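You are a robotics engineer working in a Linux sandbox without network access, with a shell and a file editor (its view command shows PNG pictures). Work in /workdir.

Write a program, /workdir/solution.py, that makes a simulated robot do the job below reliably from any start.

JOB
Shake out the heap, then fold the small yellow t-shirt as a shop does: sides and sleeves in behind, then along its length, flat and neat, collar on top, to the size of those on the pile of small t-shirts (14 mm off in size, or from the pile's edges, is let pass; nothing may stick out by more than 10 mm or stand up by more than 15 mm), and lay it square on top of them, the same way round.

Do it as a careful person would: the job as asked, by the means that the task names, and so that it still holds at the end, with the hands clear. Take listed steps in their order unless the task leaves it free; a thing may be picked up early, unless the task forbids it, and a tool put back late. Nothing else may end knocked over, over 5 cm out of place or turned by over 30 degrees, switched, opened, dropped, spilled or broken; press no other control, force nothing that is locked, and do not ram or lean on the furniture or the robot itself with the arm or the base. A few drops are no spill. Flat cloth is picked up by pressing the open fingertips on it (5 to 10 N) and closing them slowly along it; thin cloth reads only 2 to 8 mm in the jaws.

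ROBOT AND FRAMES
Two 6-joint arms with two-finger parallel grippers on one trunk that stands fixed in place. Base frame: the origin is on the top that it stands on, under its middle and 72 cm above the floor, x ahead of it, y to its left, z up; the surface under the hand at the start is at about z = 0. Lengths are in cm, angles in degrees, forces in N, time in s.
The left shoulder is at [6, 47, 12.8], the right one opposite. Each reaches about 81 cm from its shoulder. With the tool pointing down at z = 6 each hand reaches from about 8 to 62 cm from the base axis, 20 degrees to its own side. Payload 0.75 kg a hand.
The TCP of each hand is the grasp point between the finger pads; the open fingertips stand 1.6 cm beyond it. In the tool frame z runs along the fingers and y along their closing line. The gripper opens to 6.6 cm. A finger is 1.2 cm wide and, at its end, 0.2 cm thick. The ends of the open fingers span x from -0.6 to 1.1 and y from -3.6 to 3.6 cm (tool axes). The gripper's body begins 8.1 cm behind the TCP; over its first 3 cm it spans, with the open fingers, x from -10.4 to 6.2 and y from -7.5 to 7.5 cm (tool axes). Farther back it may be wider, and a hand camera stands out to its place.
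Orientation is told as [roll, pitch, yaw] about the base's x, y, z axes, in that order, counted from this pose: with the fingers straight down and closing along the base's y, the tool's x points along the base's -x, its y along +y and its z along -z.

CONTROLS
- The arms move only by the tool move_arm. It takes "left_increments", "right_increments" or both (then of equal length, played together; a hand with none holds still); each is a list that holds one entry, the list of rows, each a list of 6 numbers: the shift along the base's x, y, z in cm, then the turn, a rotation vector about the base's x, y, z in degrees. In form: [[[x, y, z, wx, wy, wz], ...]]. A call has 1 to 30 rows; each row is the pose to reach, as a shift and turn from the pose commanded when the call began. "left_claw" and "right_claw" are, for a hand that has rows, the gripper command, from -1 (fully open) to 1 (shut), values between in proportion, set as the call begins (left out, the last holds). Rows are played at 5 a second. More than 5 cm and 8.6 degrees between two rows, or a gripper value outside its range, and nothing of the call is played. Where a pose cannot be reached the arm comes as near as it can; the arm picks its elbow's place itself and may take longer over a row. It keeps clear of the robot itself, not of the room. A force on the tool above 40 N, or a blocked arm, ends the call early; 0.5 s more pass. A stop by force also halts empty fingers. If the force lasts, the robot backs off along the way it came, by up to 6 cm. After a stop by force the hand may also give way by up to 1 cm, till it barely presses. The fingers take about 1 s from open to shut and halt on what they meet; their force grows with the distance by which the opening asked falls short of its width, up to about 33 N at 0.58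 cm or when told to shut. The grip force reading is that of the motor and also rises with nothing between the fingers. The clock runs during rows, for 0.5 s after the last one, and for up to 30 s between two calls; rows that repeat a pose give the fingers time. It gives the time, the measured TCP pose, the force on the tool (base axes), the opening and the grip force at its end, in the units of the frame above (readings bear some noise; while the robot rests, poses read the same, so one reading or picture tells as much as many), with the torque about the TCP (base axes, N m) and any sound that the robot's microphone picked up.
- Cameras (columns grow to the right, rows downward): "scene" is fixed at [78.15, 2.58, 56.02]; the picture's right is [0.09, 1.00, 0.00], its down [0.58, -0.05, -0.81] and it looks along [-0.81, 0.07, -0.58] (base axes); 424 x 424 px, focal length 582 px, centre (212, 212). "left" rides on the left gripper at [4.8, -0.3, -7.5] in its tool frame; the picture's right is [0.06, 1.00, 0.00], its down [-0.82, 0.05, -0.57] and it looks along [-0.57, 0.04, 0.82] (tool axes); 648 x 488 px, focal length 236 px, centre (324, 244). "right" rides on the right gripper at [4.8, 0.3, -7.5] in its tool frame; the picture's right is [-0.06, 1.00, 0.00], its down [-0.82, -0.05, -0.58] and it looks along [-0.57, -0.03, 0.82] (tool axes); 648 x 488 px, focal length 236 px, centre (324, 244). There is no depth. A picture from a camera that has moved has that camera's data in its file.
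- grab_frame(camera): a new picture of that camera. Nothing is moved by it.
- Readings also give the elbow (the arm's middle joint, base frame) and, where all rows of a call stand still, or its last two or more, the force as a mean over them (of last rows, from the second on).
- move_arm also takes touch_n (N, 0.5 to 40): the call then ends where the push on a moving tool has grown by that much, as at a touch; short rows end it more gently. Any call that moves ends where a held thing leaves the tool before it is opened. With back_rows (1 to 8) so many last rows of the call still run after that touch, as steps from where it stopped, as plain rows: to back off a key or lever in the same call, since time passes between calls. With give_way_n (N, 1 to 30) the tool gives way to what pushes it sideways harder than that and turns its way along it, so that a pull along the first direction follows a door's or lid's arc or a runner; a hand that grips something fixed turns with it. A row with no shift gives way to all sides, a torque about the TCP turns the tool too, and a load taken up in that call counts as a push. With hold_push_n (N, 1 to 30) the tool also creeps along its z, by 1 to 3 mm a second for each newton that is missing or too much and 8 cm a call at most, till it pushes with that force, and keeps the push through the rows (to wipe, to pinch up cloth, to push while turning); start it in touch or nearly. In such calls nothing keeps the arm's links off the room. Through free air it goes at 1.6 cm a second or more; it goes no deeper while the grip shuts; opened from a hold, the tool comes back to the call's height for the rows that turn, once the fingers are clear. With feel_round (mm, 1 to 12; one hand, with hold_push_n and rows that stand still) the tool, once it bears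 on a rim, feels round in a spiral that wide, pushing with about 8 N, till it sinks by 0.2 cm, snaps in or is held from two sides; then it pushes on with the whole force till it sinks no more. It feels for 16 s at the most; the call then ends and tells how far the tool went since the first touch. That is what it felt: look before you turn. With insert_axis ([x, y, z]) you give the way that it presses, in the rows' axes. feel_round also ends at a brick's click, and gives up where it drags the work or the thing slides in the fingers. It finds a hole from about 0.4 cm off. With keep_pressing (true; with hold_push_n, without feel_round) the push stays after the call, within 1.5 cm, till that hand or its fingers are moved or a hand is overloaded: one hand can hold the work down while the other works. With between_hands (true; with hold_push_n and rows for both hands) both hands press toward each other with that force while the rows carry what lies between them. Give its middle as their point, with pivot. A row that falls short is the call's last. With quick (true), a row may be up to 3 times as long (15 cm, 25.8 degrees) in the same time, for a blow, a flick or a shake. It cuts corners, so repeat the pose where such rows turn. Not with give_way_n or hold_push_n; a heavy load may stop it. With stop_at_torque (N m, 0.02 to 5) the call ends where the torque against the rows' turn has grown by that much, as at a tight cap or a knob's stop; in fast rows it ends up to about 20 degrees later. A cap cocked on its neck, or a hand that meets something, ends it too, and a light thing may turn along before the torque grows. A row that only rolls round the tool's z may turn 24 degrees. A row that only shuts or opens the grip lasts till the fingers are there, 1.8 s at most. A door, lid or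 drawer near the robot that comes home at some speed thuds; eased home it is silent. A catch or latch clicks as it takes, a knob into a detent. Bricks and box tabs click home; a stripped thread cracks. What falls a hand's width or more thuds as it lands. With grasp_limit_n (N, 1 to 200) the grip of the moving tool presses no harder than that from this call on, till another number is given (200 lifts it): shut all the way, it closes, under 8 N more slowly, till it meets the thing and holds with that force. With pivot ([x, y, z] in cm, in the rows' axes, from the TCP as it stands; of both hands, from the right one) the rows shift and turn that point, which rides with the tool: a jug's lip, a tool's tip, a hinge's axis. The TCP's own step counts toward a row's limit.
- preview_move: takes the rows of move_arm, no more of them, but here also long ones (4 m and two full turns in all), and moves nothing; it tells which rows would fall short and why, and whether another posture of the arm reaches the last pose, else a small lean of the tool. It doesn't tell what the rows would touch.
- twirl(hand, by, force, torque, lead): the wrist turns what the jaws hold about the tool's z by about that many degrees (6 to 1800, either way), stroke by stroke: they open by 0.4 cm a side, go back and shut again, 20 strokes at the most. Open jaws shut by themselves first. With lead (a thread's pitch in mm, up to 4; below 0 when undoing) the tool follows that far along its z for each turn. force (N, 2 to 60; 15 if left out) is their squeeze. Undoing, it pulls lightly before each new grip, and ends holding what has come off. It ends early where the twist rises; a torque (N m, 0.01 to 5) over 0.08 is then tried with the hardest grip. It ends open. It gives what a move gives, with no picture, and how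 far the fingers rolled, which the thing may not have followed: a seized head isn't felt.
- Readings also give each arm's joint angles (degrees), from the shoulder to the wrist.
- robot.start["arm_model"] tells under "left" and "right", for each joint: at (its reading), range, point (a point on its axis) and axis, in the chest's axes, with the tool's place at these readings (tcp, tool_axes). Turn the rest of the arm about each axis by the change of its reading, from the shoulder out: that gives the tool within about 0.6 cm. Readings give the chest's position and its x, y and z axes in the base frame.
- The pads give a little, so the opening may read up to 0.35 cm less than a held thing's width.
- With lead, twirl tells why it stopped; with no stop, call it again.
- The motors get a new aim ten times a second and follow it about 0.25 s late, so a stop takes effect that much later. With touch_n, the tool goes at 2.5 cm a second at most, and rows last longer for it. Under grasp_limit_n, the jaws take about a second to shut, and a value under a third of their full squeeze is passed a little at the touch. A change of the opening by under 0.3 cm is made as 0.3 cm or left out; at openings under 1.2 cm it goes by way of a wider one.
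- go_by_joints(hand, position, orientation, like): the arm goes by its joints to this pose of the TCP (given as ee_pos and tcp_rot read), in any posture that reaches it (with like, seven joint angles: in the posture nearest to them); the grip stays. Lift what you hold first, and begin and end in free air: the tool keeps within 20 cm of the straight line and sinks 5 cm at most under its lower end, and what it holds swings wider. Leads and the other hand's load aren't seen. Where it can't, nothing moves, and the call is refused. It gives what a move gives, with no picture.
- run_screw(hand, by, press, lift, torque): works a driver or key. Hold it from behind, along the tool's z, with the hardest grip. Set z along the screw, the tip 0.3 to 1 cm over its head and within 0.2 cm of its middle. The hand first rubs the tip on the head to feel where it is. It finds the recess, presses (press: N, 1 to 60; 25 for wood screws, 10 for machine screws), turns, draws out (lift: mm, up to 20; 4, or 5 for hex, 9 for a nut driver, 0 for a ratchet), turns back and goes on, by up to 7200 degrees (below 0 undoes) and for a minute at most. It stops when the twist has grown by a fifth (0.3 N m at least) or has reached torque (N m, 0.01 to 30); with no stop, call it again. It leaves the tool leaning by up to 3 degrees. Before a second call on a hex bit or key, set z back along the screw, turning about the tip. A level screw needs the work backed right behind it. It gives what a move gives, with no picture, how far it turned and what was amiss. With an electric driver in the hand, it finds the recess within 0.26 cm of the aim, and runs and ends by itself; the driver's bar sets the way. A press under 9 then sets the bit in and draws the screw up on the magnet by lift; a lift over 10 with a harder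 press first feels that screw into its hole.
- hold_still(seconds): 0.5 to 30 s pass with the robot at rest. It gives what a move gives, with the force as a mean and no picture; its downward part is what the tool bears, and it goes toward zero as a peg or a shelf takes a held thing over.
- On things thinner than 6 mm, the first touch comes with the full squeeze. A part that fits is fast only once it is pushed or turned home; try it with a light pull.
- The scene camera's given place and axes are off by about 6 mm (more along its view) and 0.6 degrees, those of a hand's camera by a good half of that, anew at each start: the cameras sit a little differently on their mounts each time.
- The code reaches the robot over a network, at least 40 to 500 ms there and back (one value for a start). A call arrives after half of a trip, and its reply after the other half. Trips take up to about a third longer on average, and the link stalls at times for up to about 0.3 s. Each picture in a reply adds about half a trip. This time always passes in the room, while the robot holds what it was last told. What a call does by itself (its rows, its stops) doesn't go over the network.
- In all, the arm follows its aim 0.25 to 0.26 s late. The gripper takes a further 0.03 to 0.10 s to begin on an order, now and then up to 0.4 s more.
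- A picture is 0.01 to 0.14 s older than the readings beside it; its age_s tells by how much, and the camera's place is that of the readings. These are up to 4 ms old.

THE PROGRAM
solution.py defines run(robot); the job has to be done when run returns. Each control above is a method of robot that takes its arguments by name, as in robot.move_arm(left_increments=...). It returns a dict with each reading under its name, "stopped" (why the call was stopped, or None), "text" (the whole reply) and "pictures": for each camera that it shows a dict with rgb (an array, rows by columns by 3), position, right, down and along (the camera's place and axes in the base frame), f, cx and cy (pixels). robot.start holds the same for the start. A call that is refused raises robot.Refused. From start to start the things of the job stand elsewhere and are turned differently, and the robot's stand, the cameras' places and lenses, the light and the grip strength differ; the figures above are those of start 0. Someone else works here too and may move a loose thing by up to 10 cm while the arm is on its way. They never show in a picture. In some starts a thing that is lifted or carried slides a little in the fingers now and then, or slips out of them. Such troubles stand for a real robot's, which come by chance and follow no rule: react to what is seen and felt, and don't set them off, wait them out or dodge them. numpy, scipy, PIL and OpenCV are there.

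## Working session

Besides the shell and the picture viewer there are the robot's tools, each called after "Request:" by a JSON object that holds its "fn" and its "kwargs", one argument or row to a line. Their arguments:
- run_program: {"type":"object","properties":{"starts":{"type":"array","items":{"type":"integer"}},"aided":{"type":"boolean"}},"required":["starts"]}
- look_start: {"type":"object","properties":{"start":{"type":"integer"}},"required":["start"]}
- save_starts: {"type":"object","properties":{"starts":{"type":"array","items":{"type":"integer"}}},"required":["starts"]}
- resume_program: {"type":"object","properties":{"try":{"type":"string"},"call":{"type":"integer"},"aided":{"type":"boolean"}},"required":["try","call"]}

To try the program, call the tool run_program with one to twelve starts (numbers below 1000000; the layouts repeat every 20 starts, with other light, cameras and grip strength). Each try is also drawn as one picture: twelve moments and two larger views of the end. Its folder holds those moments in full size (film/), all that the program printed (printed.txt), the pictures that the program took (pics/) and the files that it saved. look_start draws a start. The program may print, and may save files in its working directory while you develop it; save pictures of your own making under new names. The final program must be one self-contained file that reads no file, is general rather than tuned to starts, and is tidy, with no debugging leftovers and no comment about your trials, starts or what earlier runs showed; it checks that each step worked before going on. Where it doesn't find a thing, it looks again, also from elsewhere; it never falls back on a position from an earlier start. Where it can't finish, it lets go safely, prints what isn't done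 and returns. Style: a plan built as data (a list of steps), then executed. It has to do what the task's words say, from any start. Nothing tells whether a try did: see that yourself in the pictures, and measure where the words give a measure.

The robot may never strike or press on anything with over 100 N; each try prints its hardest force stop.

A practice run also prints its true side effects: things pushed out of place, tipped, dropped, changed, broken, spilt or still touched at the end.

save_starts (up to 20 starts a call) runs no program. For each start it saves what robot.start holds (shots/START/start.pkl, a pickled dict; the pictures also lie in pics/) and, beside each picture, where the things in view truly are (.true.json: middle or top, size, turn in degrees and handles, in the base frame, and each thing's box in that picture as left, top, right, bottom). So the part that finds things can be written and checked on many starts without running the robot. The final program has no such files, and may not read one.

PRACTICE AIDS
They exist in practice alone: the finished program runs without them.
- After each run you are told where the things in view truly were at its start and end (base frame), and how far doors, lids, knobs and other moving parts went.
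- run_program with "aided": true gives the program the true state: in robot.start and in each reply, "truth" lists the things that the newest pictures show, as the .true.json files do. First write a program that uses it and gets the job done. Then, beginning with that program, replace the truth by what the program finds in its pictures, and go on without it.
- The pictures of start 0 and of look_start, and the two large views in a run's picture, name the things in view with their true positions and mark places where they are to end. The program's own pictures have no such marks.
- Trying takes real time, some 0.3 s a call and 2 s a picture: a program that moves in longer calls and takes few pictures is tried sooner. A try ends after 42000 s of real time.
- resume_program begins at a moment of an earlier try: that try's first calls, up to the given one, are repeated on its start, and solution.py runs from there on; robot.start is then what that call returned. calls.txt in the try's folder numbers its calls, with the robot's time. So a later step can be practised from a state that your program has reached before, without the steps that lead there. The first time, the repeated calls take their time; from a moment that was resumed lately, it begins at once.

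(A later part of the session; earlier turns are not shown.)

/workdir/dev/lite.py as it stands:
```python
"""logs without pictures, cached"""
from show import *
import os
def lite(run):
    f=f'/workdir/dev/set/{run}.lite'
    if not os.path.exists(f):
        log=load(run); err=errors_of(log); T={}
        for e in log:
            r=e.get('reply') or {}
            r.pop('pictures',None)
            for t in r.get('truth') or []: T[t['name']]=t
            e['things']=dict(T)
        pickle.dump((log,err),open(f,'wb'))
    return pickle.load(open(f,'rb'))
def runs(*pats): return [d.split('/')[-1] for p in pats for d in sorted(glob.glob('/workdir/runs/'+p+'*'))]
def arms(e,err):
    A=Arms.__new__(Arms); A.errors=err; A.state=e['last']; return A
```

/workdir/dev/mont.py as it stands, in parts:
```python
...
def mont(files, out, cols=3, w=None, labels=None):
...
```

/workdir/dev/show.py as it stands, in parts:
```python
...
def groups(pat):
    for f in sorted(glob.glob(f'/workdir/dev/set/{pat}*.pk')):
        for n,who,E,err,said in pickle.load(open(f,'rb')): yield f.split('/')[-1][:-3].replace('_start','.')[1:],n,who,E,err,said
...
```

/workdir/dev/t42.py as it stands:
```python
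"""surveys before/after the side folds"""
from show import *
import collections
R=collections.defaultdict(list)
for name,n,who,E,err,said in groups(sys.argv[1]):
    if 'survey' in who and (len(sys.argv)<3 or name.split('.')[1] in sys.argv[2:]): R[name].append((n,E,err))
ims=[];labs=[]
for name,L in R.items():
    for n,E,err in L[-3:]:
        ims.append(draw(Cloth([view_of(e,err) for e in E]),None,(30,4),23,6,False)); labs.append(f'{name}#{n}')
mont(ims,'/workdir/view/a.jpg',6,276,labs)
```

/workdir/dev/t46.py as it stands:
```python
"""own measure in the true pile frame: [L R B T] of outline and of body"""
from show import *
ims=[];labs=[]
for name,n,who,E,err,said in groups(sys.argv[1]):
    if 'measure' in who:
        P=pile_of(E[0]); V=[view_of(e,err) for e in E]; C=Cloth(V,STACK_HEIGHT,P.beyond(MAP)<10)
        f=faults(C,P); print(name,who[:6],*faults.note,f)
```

```bash
cd /workdir/dev; export OMP_NUM_THREADS=1; cat t37.py; python3 t37.py 016; python3 t46.py 016 | cut -c1-150; python3 - <<'EOF'
from lite import *
log,err=lite('016_start123')
for k,t in log[-1]['things'].items(): print(t)
EOF
```

```text
"""true outline corners of the final shirt in the true pile frame"""
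from lite import *
for run in runs(*sys.argv[1:]):
    log,err=lite(run); var=[e['text'] for e in log if e['what']=='say' and e['text'].startswith('variant')]
    print(run,var)
    for e in log:
        if e['what']=='say' and e['text'].startswith('edges'): print('    ',e['text'][:150])
        if e['what']=='say' and e['text'].startswith('box'):
            T=e['things']; t=T['small yellow t-shirt']; w=T['folded white t-shirt']; F=Frame(at(w['centre']),w['yaw']+90)
            print('   corners',np.round(F.place(np.array([at(c) for c in t['corners']])),1).tolist(),'centre',np.round(F.place(at(t['centre'])),1),'hem',np.round(F.place(np.array(t['own_corners'])),1).tolist())
print(t); print(w)
016_start120 ['variant 0.7 1.4 A']
     edges [45.4  6.7  0. ] 13 0.93 0.83 [[-8.0, -7.5, -7.3, -7.0, -7.2], [14.7, 16.7, 16.7, 12.7, 12.5]] 2.4
     edges [45.1  8.4  0. ] 15 0.97 0.87 [[-7.5, -7.4, -7.5, -7.4, -7.3], [7.7, 7.6, 7.2, 7.4, 7.9]] 2.7
   corners [[6.8, -7.7], [6.6, 8.8], [-6.7, 9.0], [-9.8, -7.3]] centre [-0.6  0.8] hem [[4.3, -5.6], [-3.9, -4.2], [0.8, -5.4], [2.3, -4.3]]
   corners [[6.6, 8.7], [-6.6, 9.1], [-9.9, -7.3], [6.8, -7.8]] centre [-0.7  0.8] hem [[4.3, -5.6], [-4.0, -4.2], [0.8, -5.4], [2.2, -4.4]]
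016_start121 ['variant 0.7 1.4 A']
     edges [45.7  6.2  0. ] 12 0.97 0.82 [[-7.3, -7.5, -7.5, -7.6, -7.7], [16.0, 17.4, 17.3, 13.0, 12.9]] 3.0
     edges [45.2  8.   0. ] 16 0.97 0.9 [[-7.7, -7.3, -7.3, -7.5, -7.5], [7.6, 7.5, 7.2, 7.3, 7.7]] 2.6
016_start122 ['variant 1.3 1.4 A']
     edges [46.7  6.   0. ] 11 0.95 0.85 [[-7.4, -7.4, -7.2, -7.1, -7.2], [16.5, 17.7, 16.7, 12.7, 12.5]] 2.8
     edges [46.2  7.3  0. ] 13 0.98 0.9 [[-7.6, -7.7, -7.6, -7.4, -7.3], [8.1, 8.0, 7.5, 7.2, 7.2]] 3.3
   corners [[9.3, -7.2], [7.1, 8.6], [-7.0, 8.1], [-8.8, -5.7]] centre [0.3 1. ] hem [[2.7, -5.8], [-4.7, -4.7], [-1.0, -5.2], [1.0, -3.2]]
   corners [[9.0, -6.9], [6.9, 8.7], [-7.1, 8.2], [-8.8, -5.8]] centre [0.2 1. ] hem [[2.6, -5.7], [-4.8, -4.7], [-1.1, -5.2], [0.9, -3.1]]
016_start123 ['variant 1.3 1.4 A']
     edges [46.1  6.7  0. ] 13 0.92 0.8 [[-7.5, -7.2, -7.1, -7.2, -7.2], [14.9, 16.3, 16.2, 12.7, 12.7]] 2.9
     edges [45.4  8.2  0. ] 15 0.95 0.86 [[-7.4, -7.4, -7.4, -7.3, -7.4], [7.8, 7.6, 7.1, 7.5, 7.6]] 3.0
   corners [[8.5, -7.8], [6.6, 8.1], [-7.4, 7.9], [-8.1, -8.7]] centre [0.1 0.3] hem [[5.5, -5.8], [-0.8, -5.3], [1.2, -3.5], [2.5, -5.1]]
   corners [[6.5, 8.2], [-7.6, 7.9], [-8.1, -8.8], [8.4, -7.8]] centre [0.1 0.2] hem [[5.5, -5.7], [-0.8, -5.2], [1.1, -3.4], [2.5, -5.0]]
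016_start124 ['variant 0.7 2.2 A']
     edges [47.2  6.5  0. ] 10 0.95 0.82 [[-8.0, -7.4, -7.5, -7.3, -7.3], [14.8, 17.2, 17.2, 13.0, 12.7]] 3.1
     edges [46.8  7.8  0. ] 12 0.99 0.82 [[-9.1, -8.7, -8.2, -7.4, -7.4], [8.3, 8.1, 7.6, 7.3, 7.4]] 2.8
   corners [[9.6, -8.2], [7.7, 7.8], [-7.7, 8.0], [-9.4, -6.9]] centre [0.4 0.1] hem [[4.2, -5.2], [-5.9, -5.6], [-3.5, -5.3], [3.2, -5.8]]
   corners [[8.6, -8.4], [7.3, 8.0], [-8.0, 8.1], [-9.4, -7.0]] centre [0.2 0.2] hem [[4.2, -5.0], [-6.0, -5.5], [-3.6, -5.3], [3.1, -5.6]]
016_start125 ['variant 0.7 2.2 A']
     edges [45.8  6.1  0. ] 12 0.95 0.81 [[-7.6, -7.3, -7.3, -7.4, -8.4], [16.0, 17.3, 16.9, 12.9, 12.9]] 2.8
     edges [45.2  7.9  0. ] 16 0.97 0.78 [[-7.9, -7.8, -7.7, -7.6, -7.8], [8.0, 7.9, 7.8, 8.2, 8.8]] 3.1
   corners [[9.5, -7.0], [7.2, 8.1], [-7.7, 8.5], [-8.2, -8.9]] centre [-0.2  0.4] hem [[5.8, -5.2], [-4.6, -4.3], [-1.3, -4.4], [1.3, -5.9]]
   corners [[9.7, -5.0], [7.0, 8.3], [-8.0, 8.5], [-8.2, -8.9]] centre [-0.4  0.6] hem [[6.0, -5.0], [-4.6, -4.2], [-1.3, -4.3], [1.4, -5.9]]
016_start126 ['variant 1.3 2.2 A']
     edges [46.2  6.5  0. ] 12 0.96 0.88 [[-7.5, -7.4, -7.4, -7.4, -7.1], [17.3, 18.5, 17.5, 12.8, 12.5]] 2.4
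     edges [45.6  8.8  0. ] 15 0.97 0.78 [[-7.5, -7.6, -7.6, -7.6, -7.2], [9.3, 11.3, 11.2, 7.2, 7.0]] 2.5
016_start127 ['variant 0.7 1.4 B']
016_start129 ['variant 1.3 2.2 A']
     edges [45.8  6.7  0. ] 12 0.94 0.82 [[-7.6, -7.5, -7.3, -7.2, -7.1], [15.1, 16.6, 16.6, 12.8, 12.6]] 2.5
     edges [45.1  8.   0. ] 14 0.98 0.84 [[-8.1, -7.9, -7.7, -7.6, -8.1], [7.9, 7.9, 7.6, 7.4, 7.5]] 2.9
   corners [[9.2, -6.9], [7.5, 8.3], [-7.3, 8.6], [-9.5, -7.3]] centre [-0.   0.9] hem [[5.4, -4.6], [-2.7, -4.7], [0.8, -5.0], [2.8, -4.3]]
   corners [[7.5, 8.3], [-7.4, 8.6], [-9.6, -7.4], [9.0, -7.1]] centre [-0.   0.8] hem [[5.3, -4.6], [-2.7, -4.8], [0.7, -5.1], [2.7, -4.3]]
016_start132 ['variant 1.3 1.4 B']
     edges [46.2  6.7  0. ] 14 0.9 0.77 [[-7.5, -7.4, -7.3, -7.1, -7.0], [14.9, 14.9, 12.8, 12.7, 12.6]] 2.3
     edges [45.7  8.6  0. ] 16 0.97 0.9 [[-7.6, -7.5, -7.5, -7.4, -7.6], [7.7, 7.5, 7.4, 7.2, 7.2]] 2.6
   corners [[7.7, -8.0], [6.7, 7.5], [-7.1, 8.3], [-9.0, -8.0]] centre [-0.4  0.2] hem [[3.7, -6.2], [-1.8, -5.1], [0.2, -4.6], [-0.2, -3.4]]
   corners [[7.4, -7.9], [6.3, 7.6], [-7.5, 8.3], [-9.2, -8.0]] centre [-0.8  0.3] hem [[3.4, -6.1], [-2.0, -5.0], [-0.0, -4.4], [-0.6, -3.3]]
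016_start133 ['variant 0.7 2.2 B']
     edges [46.3  6.   0. ] 11 0.99 0.83 [[-7.6, -7.7, -7.6, -7.5, -7.5], [19.2, 20.8, 18.0, 13.4, 13.1]] 2.1
     edges [45.8  7.1  0. ] 14 0.99 0.85 [[-7.8, -7.8, -7.7, -7.6, -7.4], [8.1, 7.7, 7.6, 7.7, 8.1]] 2.9
   corners [[9.9, -6.5], [6.2, 8.5], [-7.9, 8.8], [-9.5, -7.2]] centre [-0.4  0.5] hem [[5.8, -5.1], [-5.0, -5.0], [0.3, -5.5], [1.5, -5.4]]
   corners [[6.0, 8.6], [-8.0, 8.9], [-9.5, -7.1], [9.6, -6.3]] centre [-0.5  0.5] hem [[5.7, -5.1], [-5.1, -4.9], [0.1, -5.4], [1.5, -5.3]]
016_start134 ['variant 1.3 2.2 B']
     edges [46.2  6.7  0. ] 12 0.95 0.85 [[-7.3, -7.3, -7.3, -7.1, -7.1], [18.2, 20.0, 17.4, 12.6, 12.4]] 2.4
     edges [45.4  8.1  0. ] 14 0.98 0.88 [[-7.9, -7.8, -7.6, -7.3, -7.3], [8.4, 7.9, 7.4, 7.2, 7.1]] 2.7
   corners [[9.6, -6.3], [7.0, 8.7], [-7.3, 8.3], [-7.8, -8.8]] centre [-0.   0.9] hem [[4.7, -4.8], [-2.3, -4.7], [2.6, -2.6], [0.6, -2.9]]
   corners [[9.2, -6.2], [6.6, 8.8], [-7.7, 8.3], [-7.9, -8.8]] centre [-0.4  0.9] hem [[4.5, -4.8], [-2.5, -4.6], [2.4, -2.6], [0.4, -2.8]]
{'name': 'small yellow t-shirt', 'centre': [34.8, -40.5, 5.3], 'corners': [[40.1, -29.9, 4.8], [25.8, -35.0, 5.1], [28.8, -49.0, 6.3], [45.6, -46.3, 4.8]], 'top_z': 7.4, 'own_corners': [[39.5, -34.7, 4.6], [40.6, -41.7, 4.8], [37.7, -37.2, 4.6], [38.3, -39.1, 5.0]], 'lies_open': 0.31, 'neck': [44.0, -39.1, 4.2]}
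{'name': 'folded white t-shirt', 'centre': [35.6, -40.0, 3.0], 'size': [16.3, 17.8, 2.0], 'yaw': -80.0, 'tilt': 0, 'foot_top_z': [2.0, 4.0]}
16.120 pat_fl [[-0.6, 2.2, 0.3, 0.8], [-1.4, 1.0, -0.1, 0.2]] [1.6 2.2 1.4 0.6] [6.2 6.8] 1 ['is 16 mm off in size', "is 22 mm off the pile's edge", '
16.120 report [[-0.4, 1.9, 0.1, 1.3], [-1.1, 0.5, -0.2, 0.7]] [1.4 1.9 1.3 0.6] [6.2 6.8] 0 ["is 19 mm off the pile's edge", 'sticks out by 13 mm']
16.121 pat_fl [[1.1, -0.1, 0.3, 1.1], [-0.7, -0.4, 0.2, 0.2]] [1.3 1.1 1.5 0.5] [6.5 7. ] 2 ['sticks out by 15 mm']
16.122 pat_fl [[1.4, 1.0, 1.0, 0.4], [0.5, -0.8, 0.7, -0.4]] [2.4 1.4 1.9 0.7] [6.7 7.4] 3 ['is 24 mm off in size', 'sticks out by 19 mm']
16.122 report [[0.9, 1.2, 1.1, 0.2], [0.1, -0.5, 0.8, -0.4]] [2.1 1.2 1.8 0.6] [6.8 7.5] 2 ['is 21 mm off in size', 'sticks out by 18 mm']
16.123 pat_fl [[0.6, 0.7, -0.2, 1.1], [-0.6, -0.0, -0.5, 0.5]] [1.2 1.1 1.3 0.6] [6.5 7.1] -1 ['sticks out by 13 mm']
16.123 report [[0.5, 0.6, -0.0, 1.3], [-0.3, -0.1, -0.5, 0.5]] [1.2 1.3 0.9 0.6] [6.5 7.1] -1 []
16.124 pat_fl [[1.5, 2.0, -0.5, 1.9], [0.6, 1.2, -0.9, 1.2]] [3.5 2.  1.1 1. ] [6.1 7.1] 3 ['is 35 mm off in size', "is 20 mm off the pile's edge", 's
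16.124 report [[1.2, 1.9, -0.5, 2.8], [0.2, 1.0, -0.9, 2.0]] [3.1 2.8 1.2 0.9] [6.1 7. ] 4 ['is 31 mm off in size', "is 28 mm off the pile's edge", 's
16.125 pat_fl [[1.0, 0.9, 0.0, 0.9], [-0.5, 0.6, -0.2, 0.5]] [2.  1.  1.4 0.8] [6.2 7. ] 1 ['is 20 mm off in size', 'sticks out by 14 mm']
16.125 report [[1.3, 1.0, 0.1, 1.1], [-0.8, 0.8, -0.1, 0.5]] [2.3 1.3 2.  0.9] [6.2 7. ] 1 ['is 23 mm off in size', 'sticks out by 20 mm']
16.129 pat_fl [[0.9, 1.7, 0.5, 0.9], [-0.0, 0.5, 0.2, -0.1]] [2.7 1.7 1.5 0.6] [6.1 6.7] 2 ['is 27 mm off in size', "is 17 mm off the pile's edge", 's
16.129 report [[0.8, 1.7, 0.5, 1.0], [-0.0, 0.4, 0.2, 0.2]] [2.5 1.7 1.3 0.8] [6.1 6.9] 1 ['is 25 mm off in size', "is 17 mm off the pile's edge", 'st
16.132 pat_fl [[0.1, 0.8, 0.2, 0.7], [-0.8, -0.1, -0.1, 0.1]] [1.  0.8 1.  0.8] [6.8 7.6] -1 []
16.132 report [[-0.4, 1.1, 0.4, 0.5], [-1.0, 0.1, 0.1, -0.2]] [0.9 1.1 0.8 0.8] [6.8 7.6] -1 []
16.133 pat_fl [[1.9, 2.0, 0.5, 0.6], [-0.4, 0.9, 0.3, -0.1]] [3.9 2.  2.5 0.6] [6.4 7.1] -3 ['is 39 mm off in size', "is 20 mm off the pile's edge", '
16.133 report [[1.1, 2.3, 0.8, 0.8], [-0.9, 1.2, 0.4, -0.1]] [3.4 2.3 2.4 0.8] [6.3 7.1] -4 ['is 34 mm off in size', "is 23 mm off the pile's edge", '
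16.134 pat_fl [[1.3, 0.1, 0.5, 0.8], [-0.2, -0.2, 0.3, -0.2]] [1.4 1.3 1.1 0.6] [6.4 7. ] 3 ['sticks out by 11 mm']
16.134 report [[0.7, 0.3, 0.6, 0.8], [-0.5, 0.2, 0.4, -0.2]] [1.4 0.8 0.9 0.5] [6.5 6.9] 3 []
{'name': 'small yellow t-shirt', 'centre': [27.0, -30.7, 5.3], 'corners': [[20.2, -23.0, 5.3], [18.1, -36.9, 5.3], [34.5, -40.3, 4.6], [36.3, -23.9, 5.6]], 'top_z': 7.1, 'own_corners': [[33.8, -26.4, 4.5], [32.2, -32.5, 4.8], [30.7, -30.3, 4.5], [32.6, -29.2, 4.5]], 'lies_open': 0.3, 'neck': [36.0, -32.8, 4.1]}
{'name': 'folded white t-shirt', 'centre': [27.2, -30.8, 3.0], 'size': [16.3, 17.8, 2.0], 'yaw': -100.0, 'tilt': 0, 'foot_top_z': [2.0, 4.0]}
{'name': 'folded pink t-shirt', 'centre': [27.6, -30.8, 1.0], 'size': [16.3, 17.8, 2.0], 'yaw': -99.0, 'tilt': 0, 'foot_top_z': [0.0, 2.0]}
{'name': 'glass cloth', 'centre': [74.2, 21.5, 16.1], 'corners': [[80.5, 31.5, 12.3], [66.0, 13.4, 24.9], [68.1, 11.6, 21.5], [82.3, 29.4, 10.2]], 'top_z': 27.1, 'own_corners': [[80.5, 31.3, 5.9], [66.7, 13.7, 5.7], [67.9, 12.6, 6.0], [82.0, 29.5, 6.0]], 'lies_open': 0.13}
{'name': 'lowest towel arm', 'centre': [76.5, 24.4, 26.0], 'handles': [[66.4, 12.4, 26.0]], 'moves': 'turns', 'axis': [0.0, 0.0, 1.0], 'pivot': [87.0, 36.9, 26.0], 'now': 42.0, 'shut_open': [0.0, 122.0]}
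{'name': 'top towel arm', 'centre': [71.7, 31.3, 35.0], 'handles': [[56.9, 26.0, 35.0]], 'moves': 'turns', 'axis': [0.0, 0.0, 1.0], 'pivot': [87.0, 36.9, 35.0], 'now': 12.0, 'shut_open': [0.0, 122.0]}
```

```bash
cd /workdir/dev; export OMP_NUM_THREADS=1; cat > t49.py <<'EOF'
"""scene pictures of the hanging strip"""
from show import *
ims=[];labs=[]
for name,n,who,E,err,said in groups(sys.argv[1]):
    if 'fold_onto_pile' in who:
        for e in E:
            if 'scene' in e['reply']['pictures']:
                ims.append(np.ascontiguousarray(e['reply']['pictures']['scene']['rgb'][60:330,0:270,::-1])); labs.append(name)
mont(ims,'/workdir/view/a.jpg',5,380,labs)
EOF
python3 t49.py 016
```

```text
(no output)
```

View /workdir/view/a.jpg

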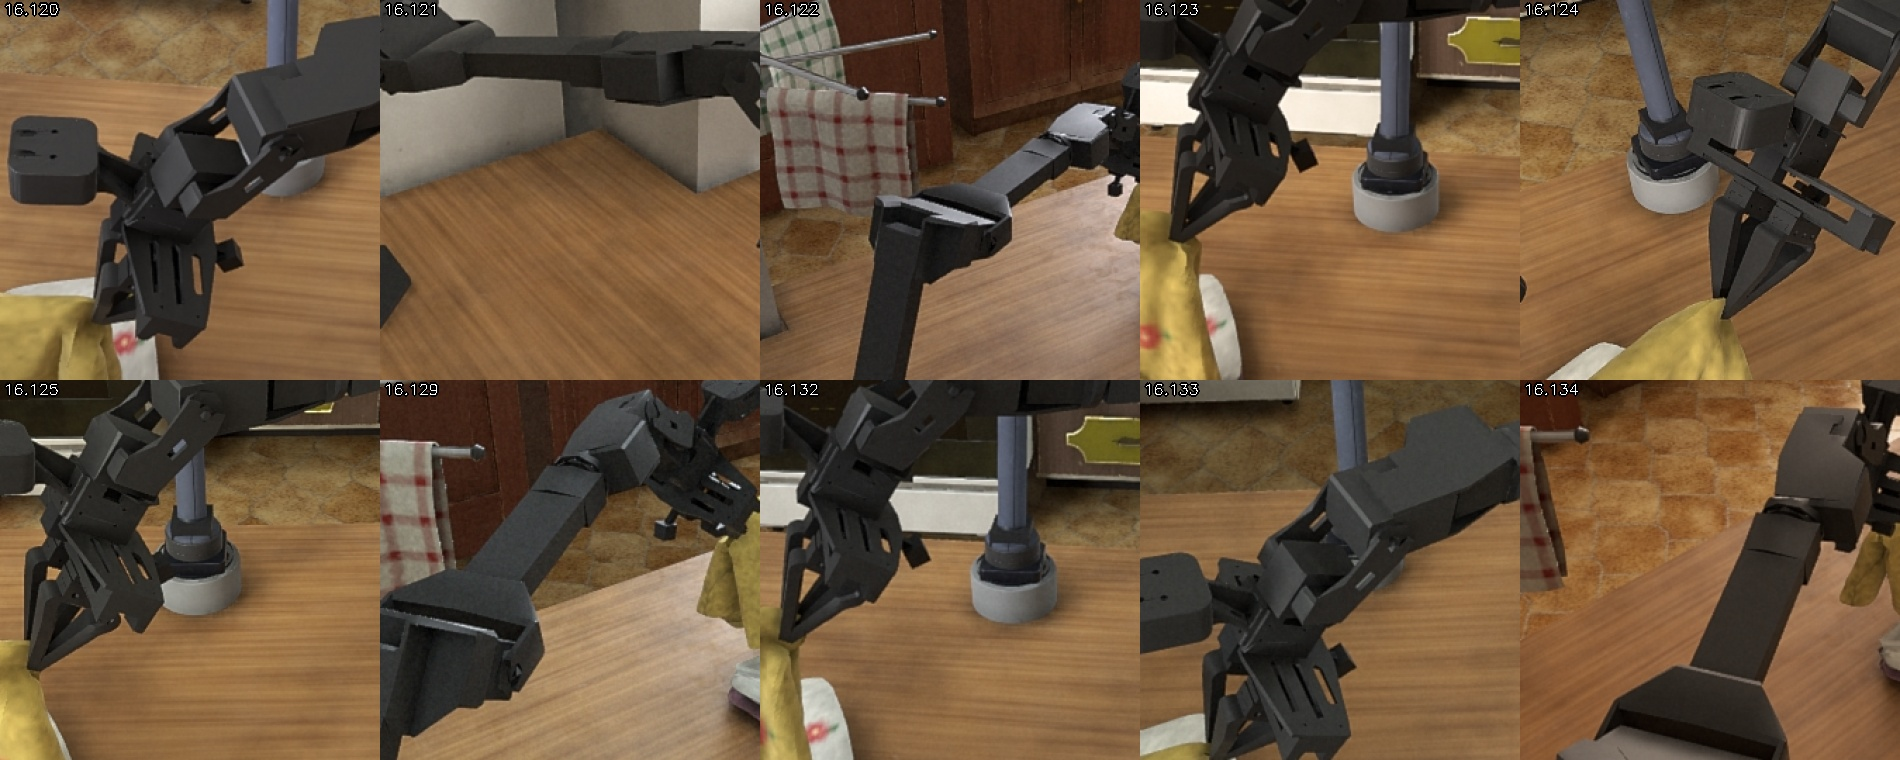

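```bash
cd /workdir/dev; export OMP_NUM_THREADS=1; cat > t50.py <<'EOF'
"""time per step"""
import re,sys,collections
for run in sys.argv[1:]:
    T=collections.OrderedDict(); t0=r0=0
    for l in open(f'/workdir/runs/{run}/trace.txt'):
        m=re.match(r'#(\d+) (\S+) .* t=(\S+) real=(\d+)',l)
        if m:
            k='/'.join(m[2].split('/')[:2]); t=float(m[3]) if m[3]!='None' else t0; r=int(m[4])
            a=T.setdefault(k,[0,0,0]); a[0]+=1; a[1]+=t-t0; a[2]+=r-r0; t0,r0=t,r
    for k,a in T.items(): print('%-36s %3d calls %6.1f s sim %5d s real'%(k,*a))
EOF
python3 t50.py 016_start123 016_start129; python3 t42.py 016 120 122 124 125 126 129 133 134
```

```text
look_over                              4 calls    9.4 s sim    42 s real
look_over/look                         8 calls    0.0 s sim    30 s real
look_over/find_pile                    2 calls   12.2 s sim    85 s real
shake_out/shake_by_ends               14 calls   26.4 s sim  1279 s real
shake_out/survey                       9 calls    6.6 s sim    72 s real
shake_out/<genexpr>                   20 calls   41.1 s sim  1017 s real
fold_side/take                        12 calls   26.5 s sim   966 s real
fold_side/carry                        4 calls    9.2 s sim   391 s real
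fold_side/let_go                       2 calls    3.8 s sim   118 s real
fold_side/check_folds                  6 calls    4.5 s sim    36 s real
fetch_pile/find_pile                   2 calls    3.6 s sim    20 s real
fetch_pile/slide_pile                  7 calls   15.0 s sim    96 s real
fetch_pile/park                        1 calls    2.7 s sim    13 s real
fold_onto_pile/take                    6 calls   10.4 s sim   324 s real
fold_onto_pile/carry                   4 calls    8.9 s sim   402 s real
fold_onto_pile/look                    3 calls    0.0 s sim    18 s real
fold_onto_pile/<genexpr>               2 calls    0.0 s sim    35 s real
fold_onto_pile/let_go                  1 calls    2.0 s sim    70 s real
pat_flat/park                          1 calls    3.5 s sim    12 s real
pat_flat/go                            3 calls   13.0 s sim   271 s real
pat_flat/measure_stack                12 calls   15.4 s sim    85 s real
return_pile/find_pile                  2 calls    2.5 s sim    16 s real
return_pile/slide_pile                 7 calls   16.9 s sim   199 s real
report/measure_stack                  12 calls   20.5 s sim   105 s real
look_over                              4 calls    7.9 s sim    38 s real
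look_over/look                         8 calls    0.0 s sim    25 s real
look_over/find_pile                    2 calls   10.0 s sim    77 s real
shake_out/shake_by_ends               14 calls   20.2 s sim  1087 s real
shake_out/survey                       6 calls    3.5 s sim    23 s real
shake_out/<genexpr>                   11 calls   20.4 s sim   504 s real
fold_side/take                        12 calls   19.6 s sim   622 s real
fold_side/carry                        4 calls    8.3 s sim   373 s real
fold_side/let_go                       2 calls    4.2 s sim   127 s real
fold_side/check_folds                  6 calls    4.0 s sim    29 s real
fetch_pile/find_pile                   2 calls    2.7 s sim    13 s real
fetch_pile/slide_pile                  7 calls   13.7 s sim    77 s real
fetch_pile/park                        1 calls    2.5 s sim    11 s real
fold_onto_pile/take                    6 calls   12.7 s sim   695 s real
fold_onto_pile/carry                   4 calls    8.0 s sim   520 s real
fold_onto_pile/look                    3 calls    0.0 s sim    12 s real
fold_onto_pile/<genexpr>               2 calls    0.0 s sim    28 s real
fold_onto_pile/let_go                  1 calls    1.9 s sim    86 s real
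pat_flat/park                          1 calls    3.2 s sim    15 s real
pat_flat/go                            3 calls   12.7 s sim   351 s real
pat_flat/measure_stack                12 calls   14.0 s sim    73 s real
return_pile/find_pile                  2 calls    2.4 s sim    12 s real
return_pile/slide_pile                 7 calls   13.6 s sim   178 s real
report/measure_stack                  12 calls   18.2 s sim    91 s real
```

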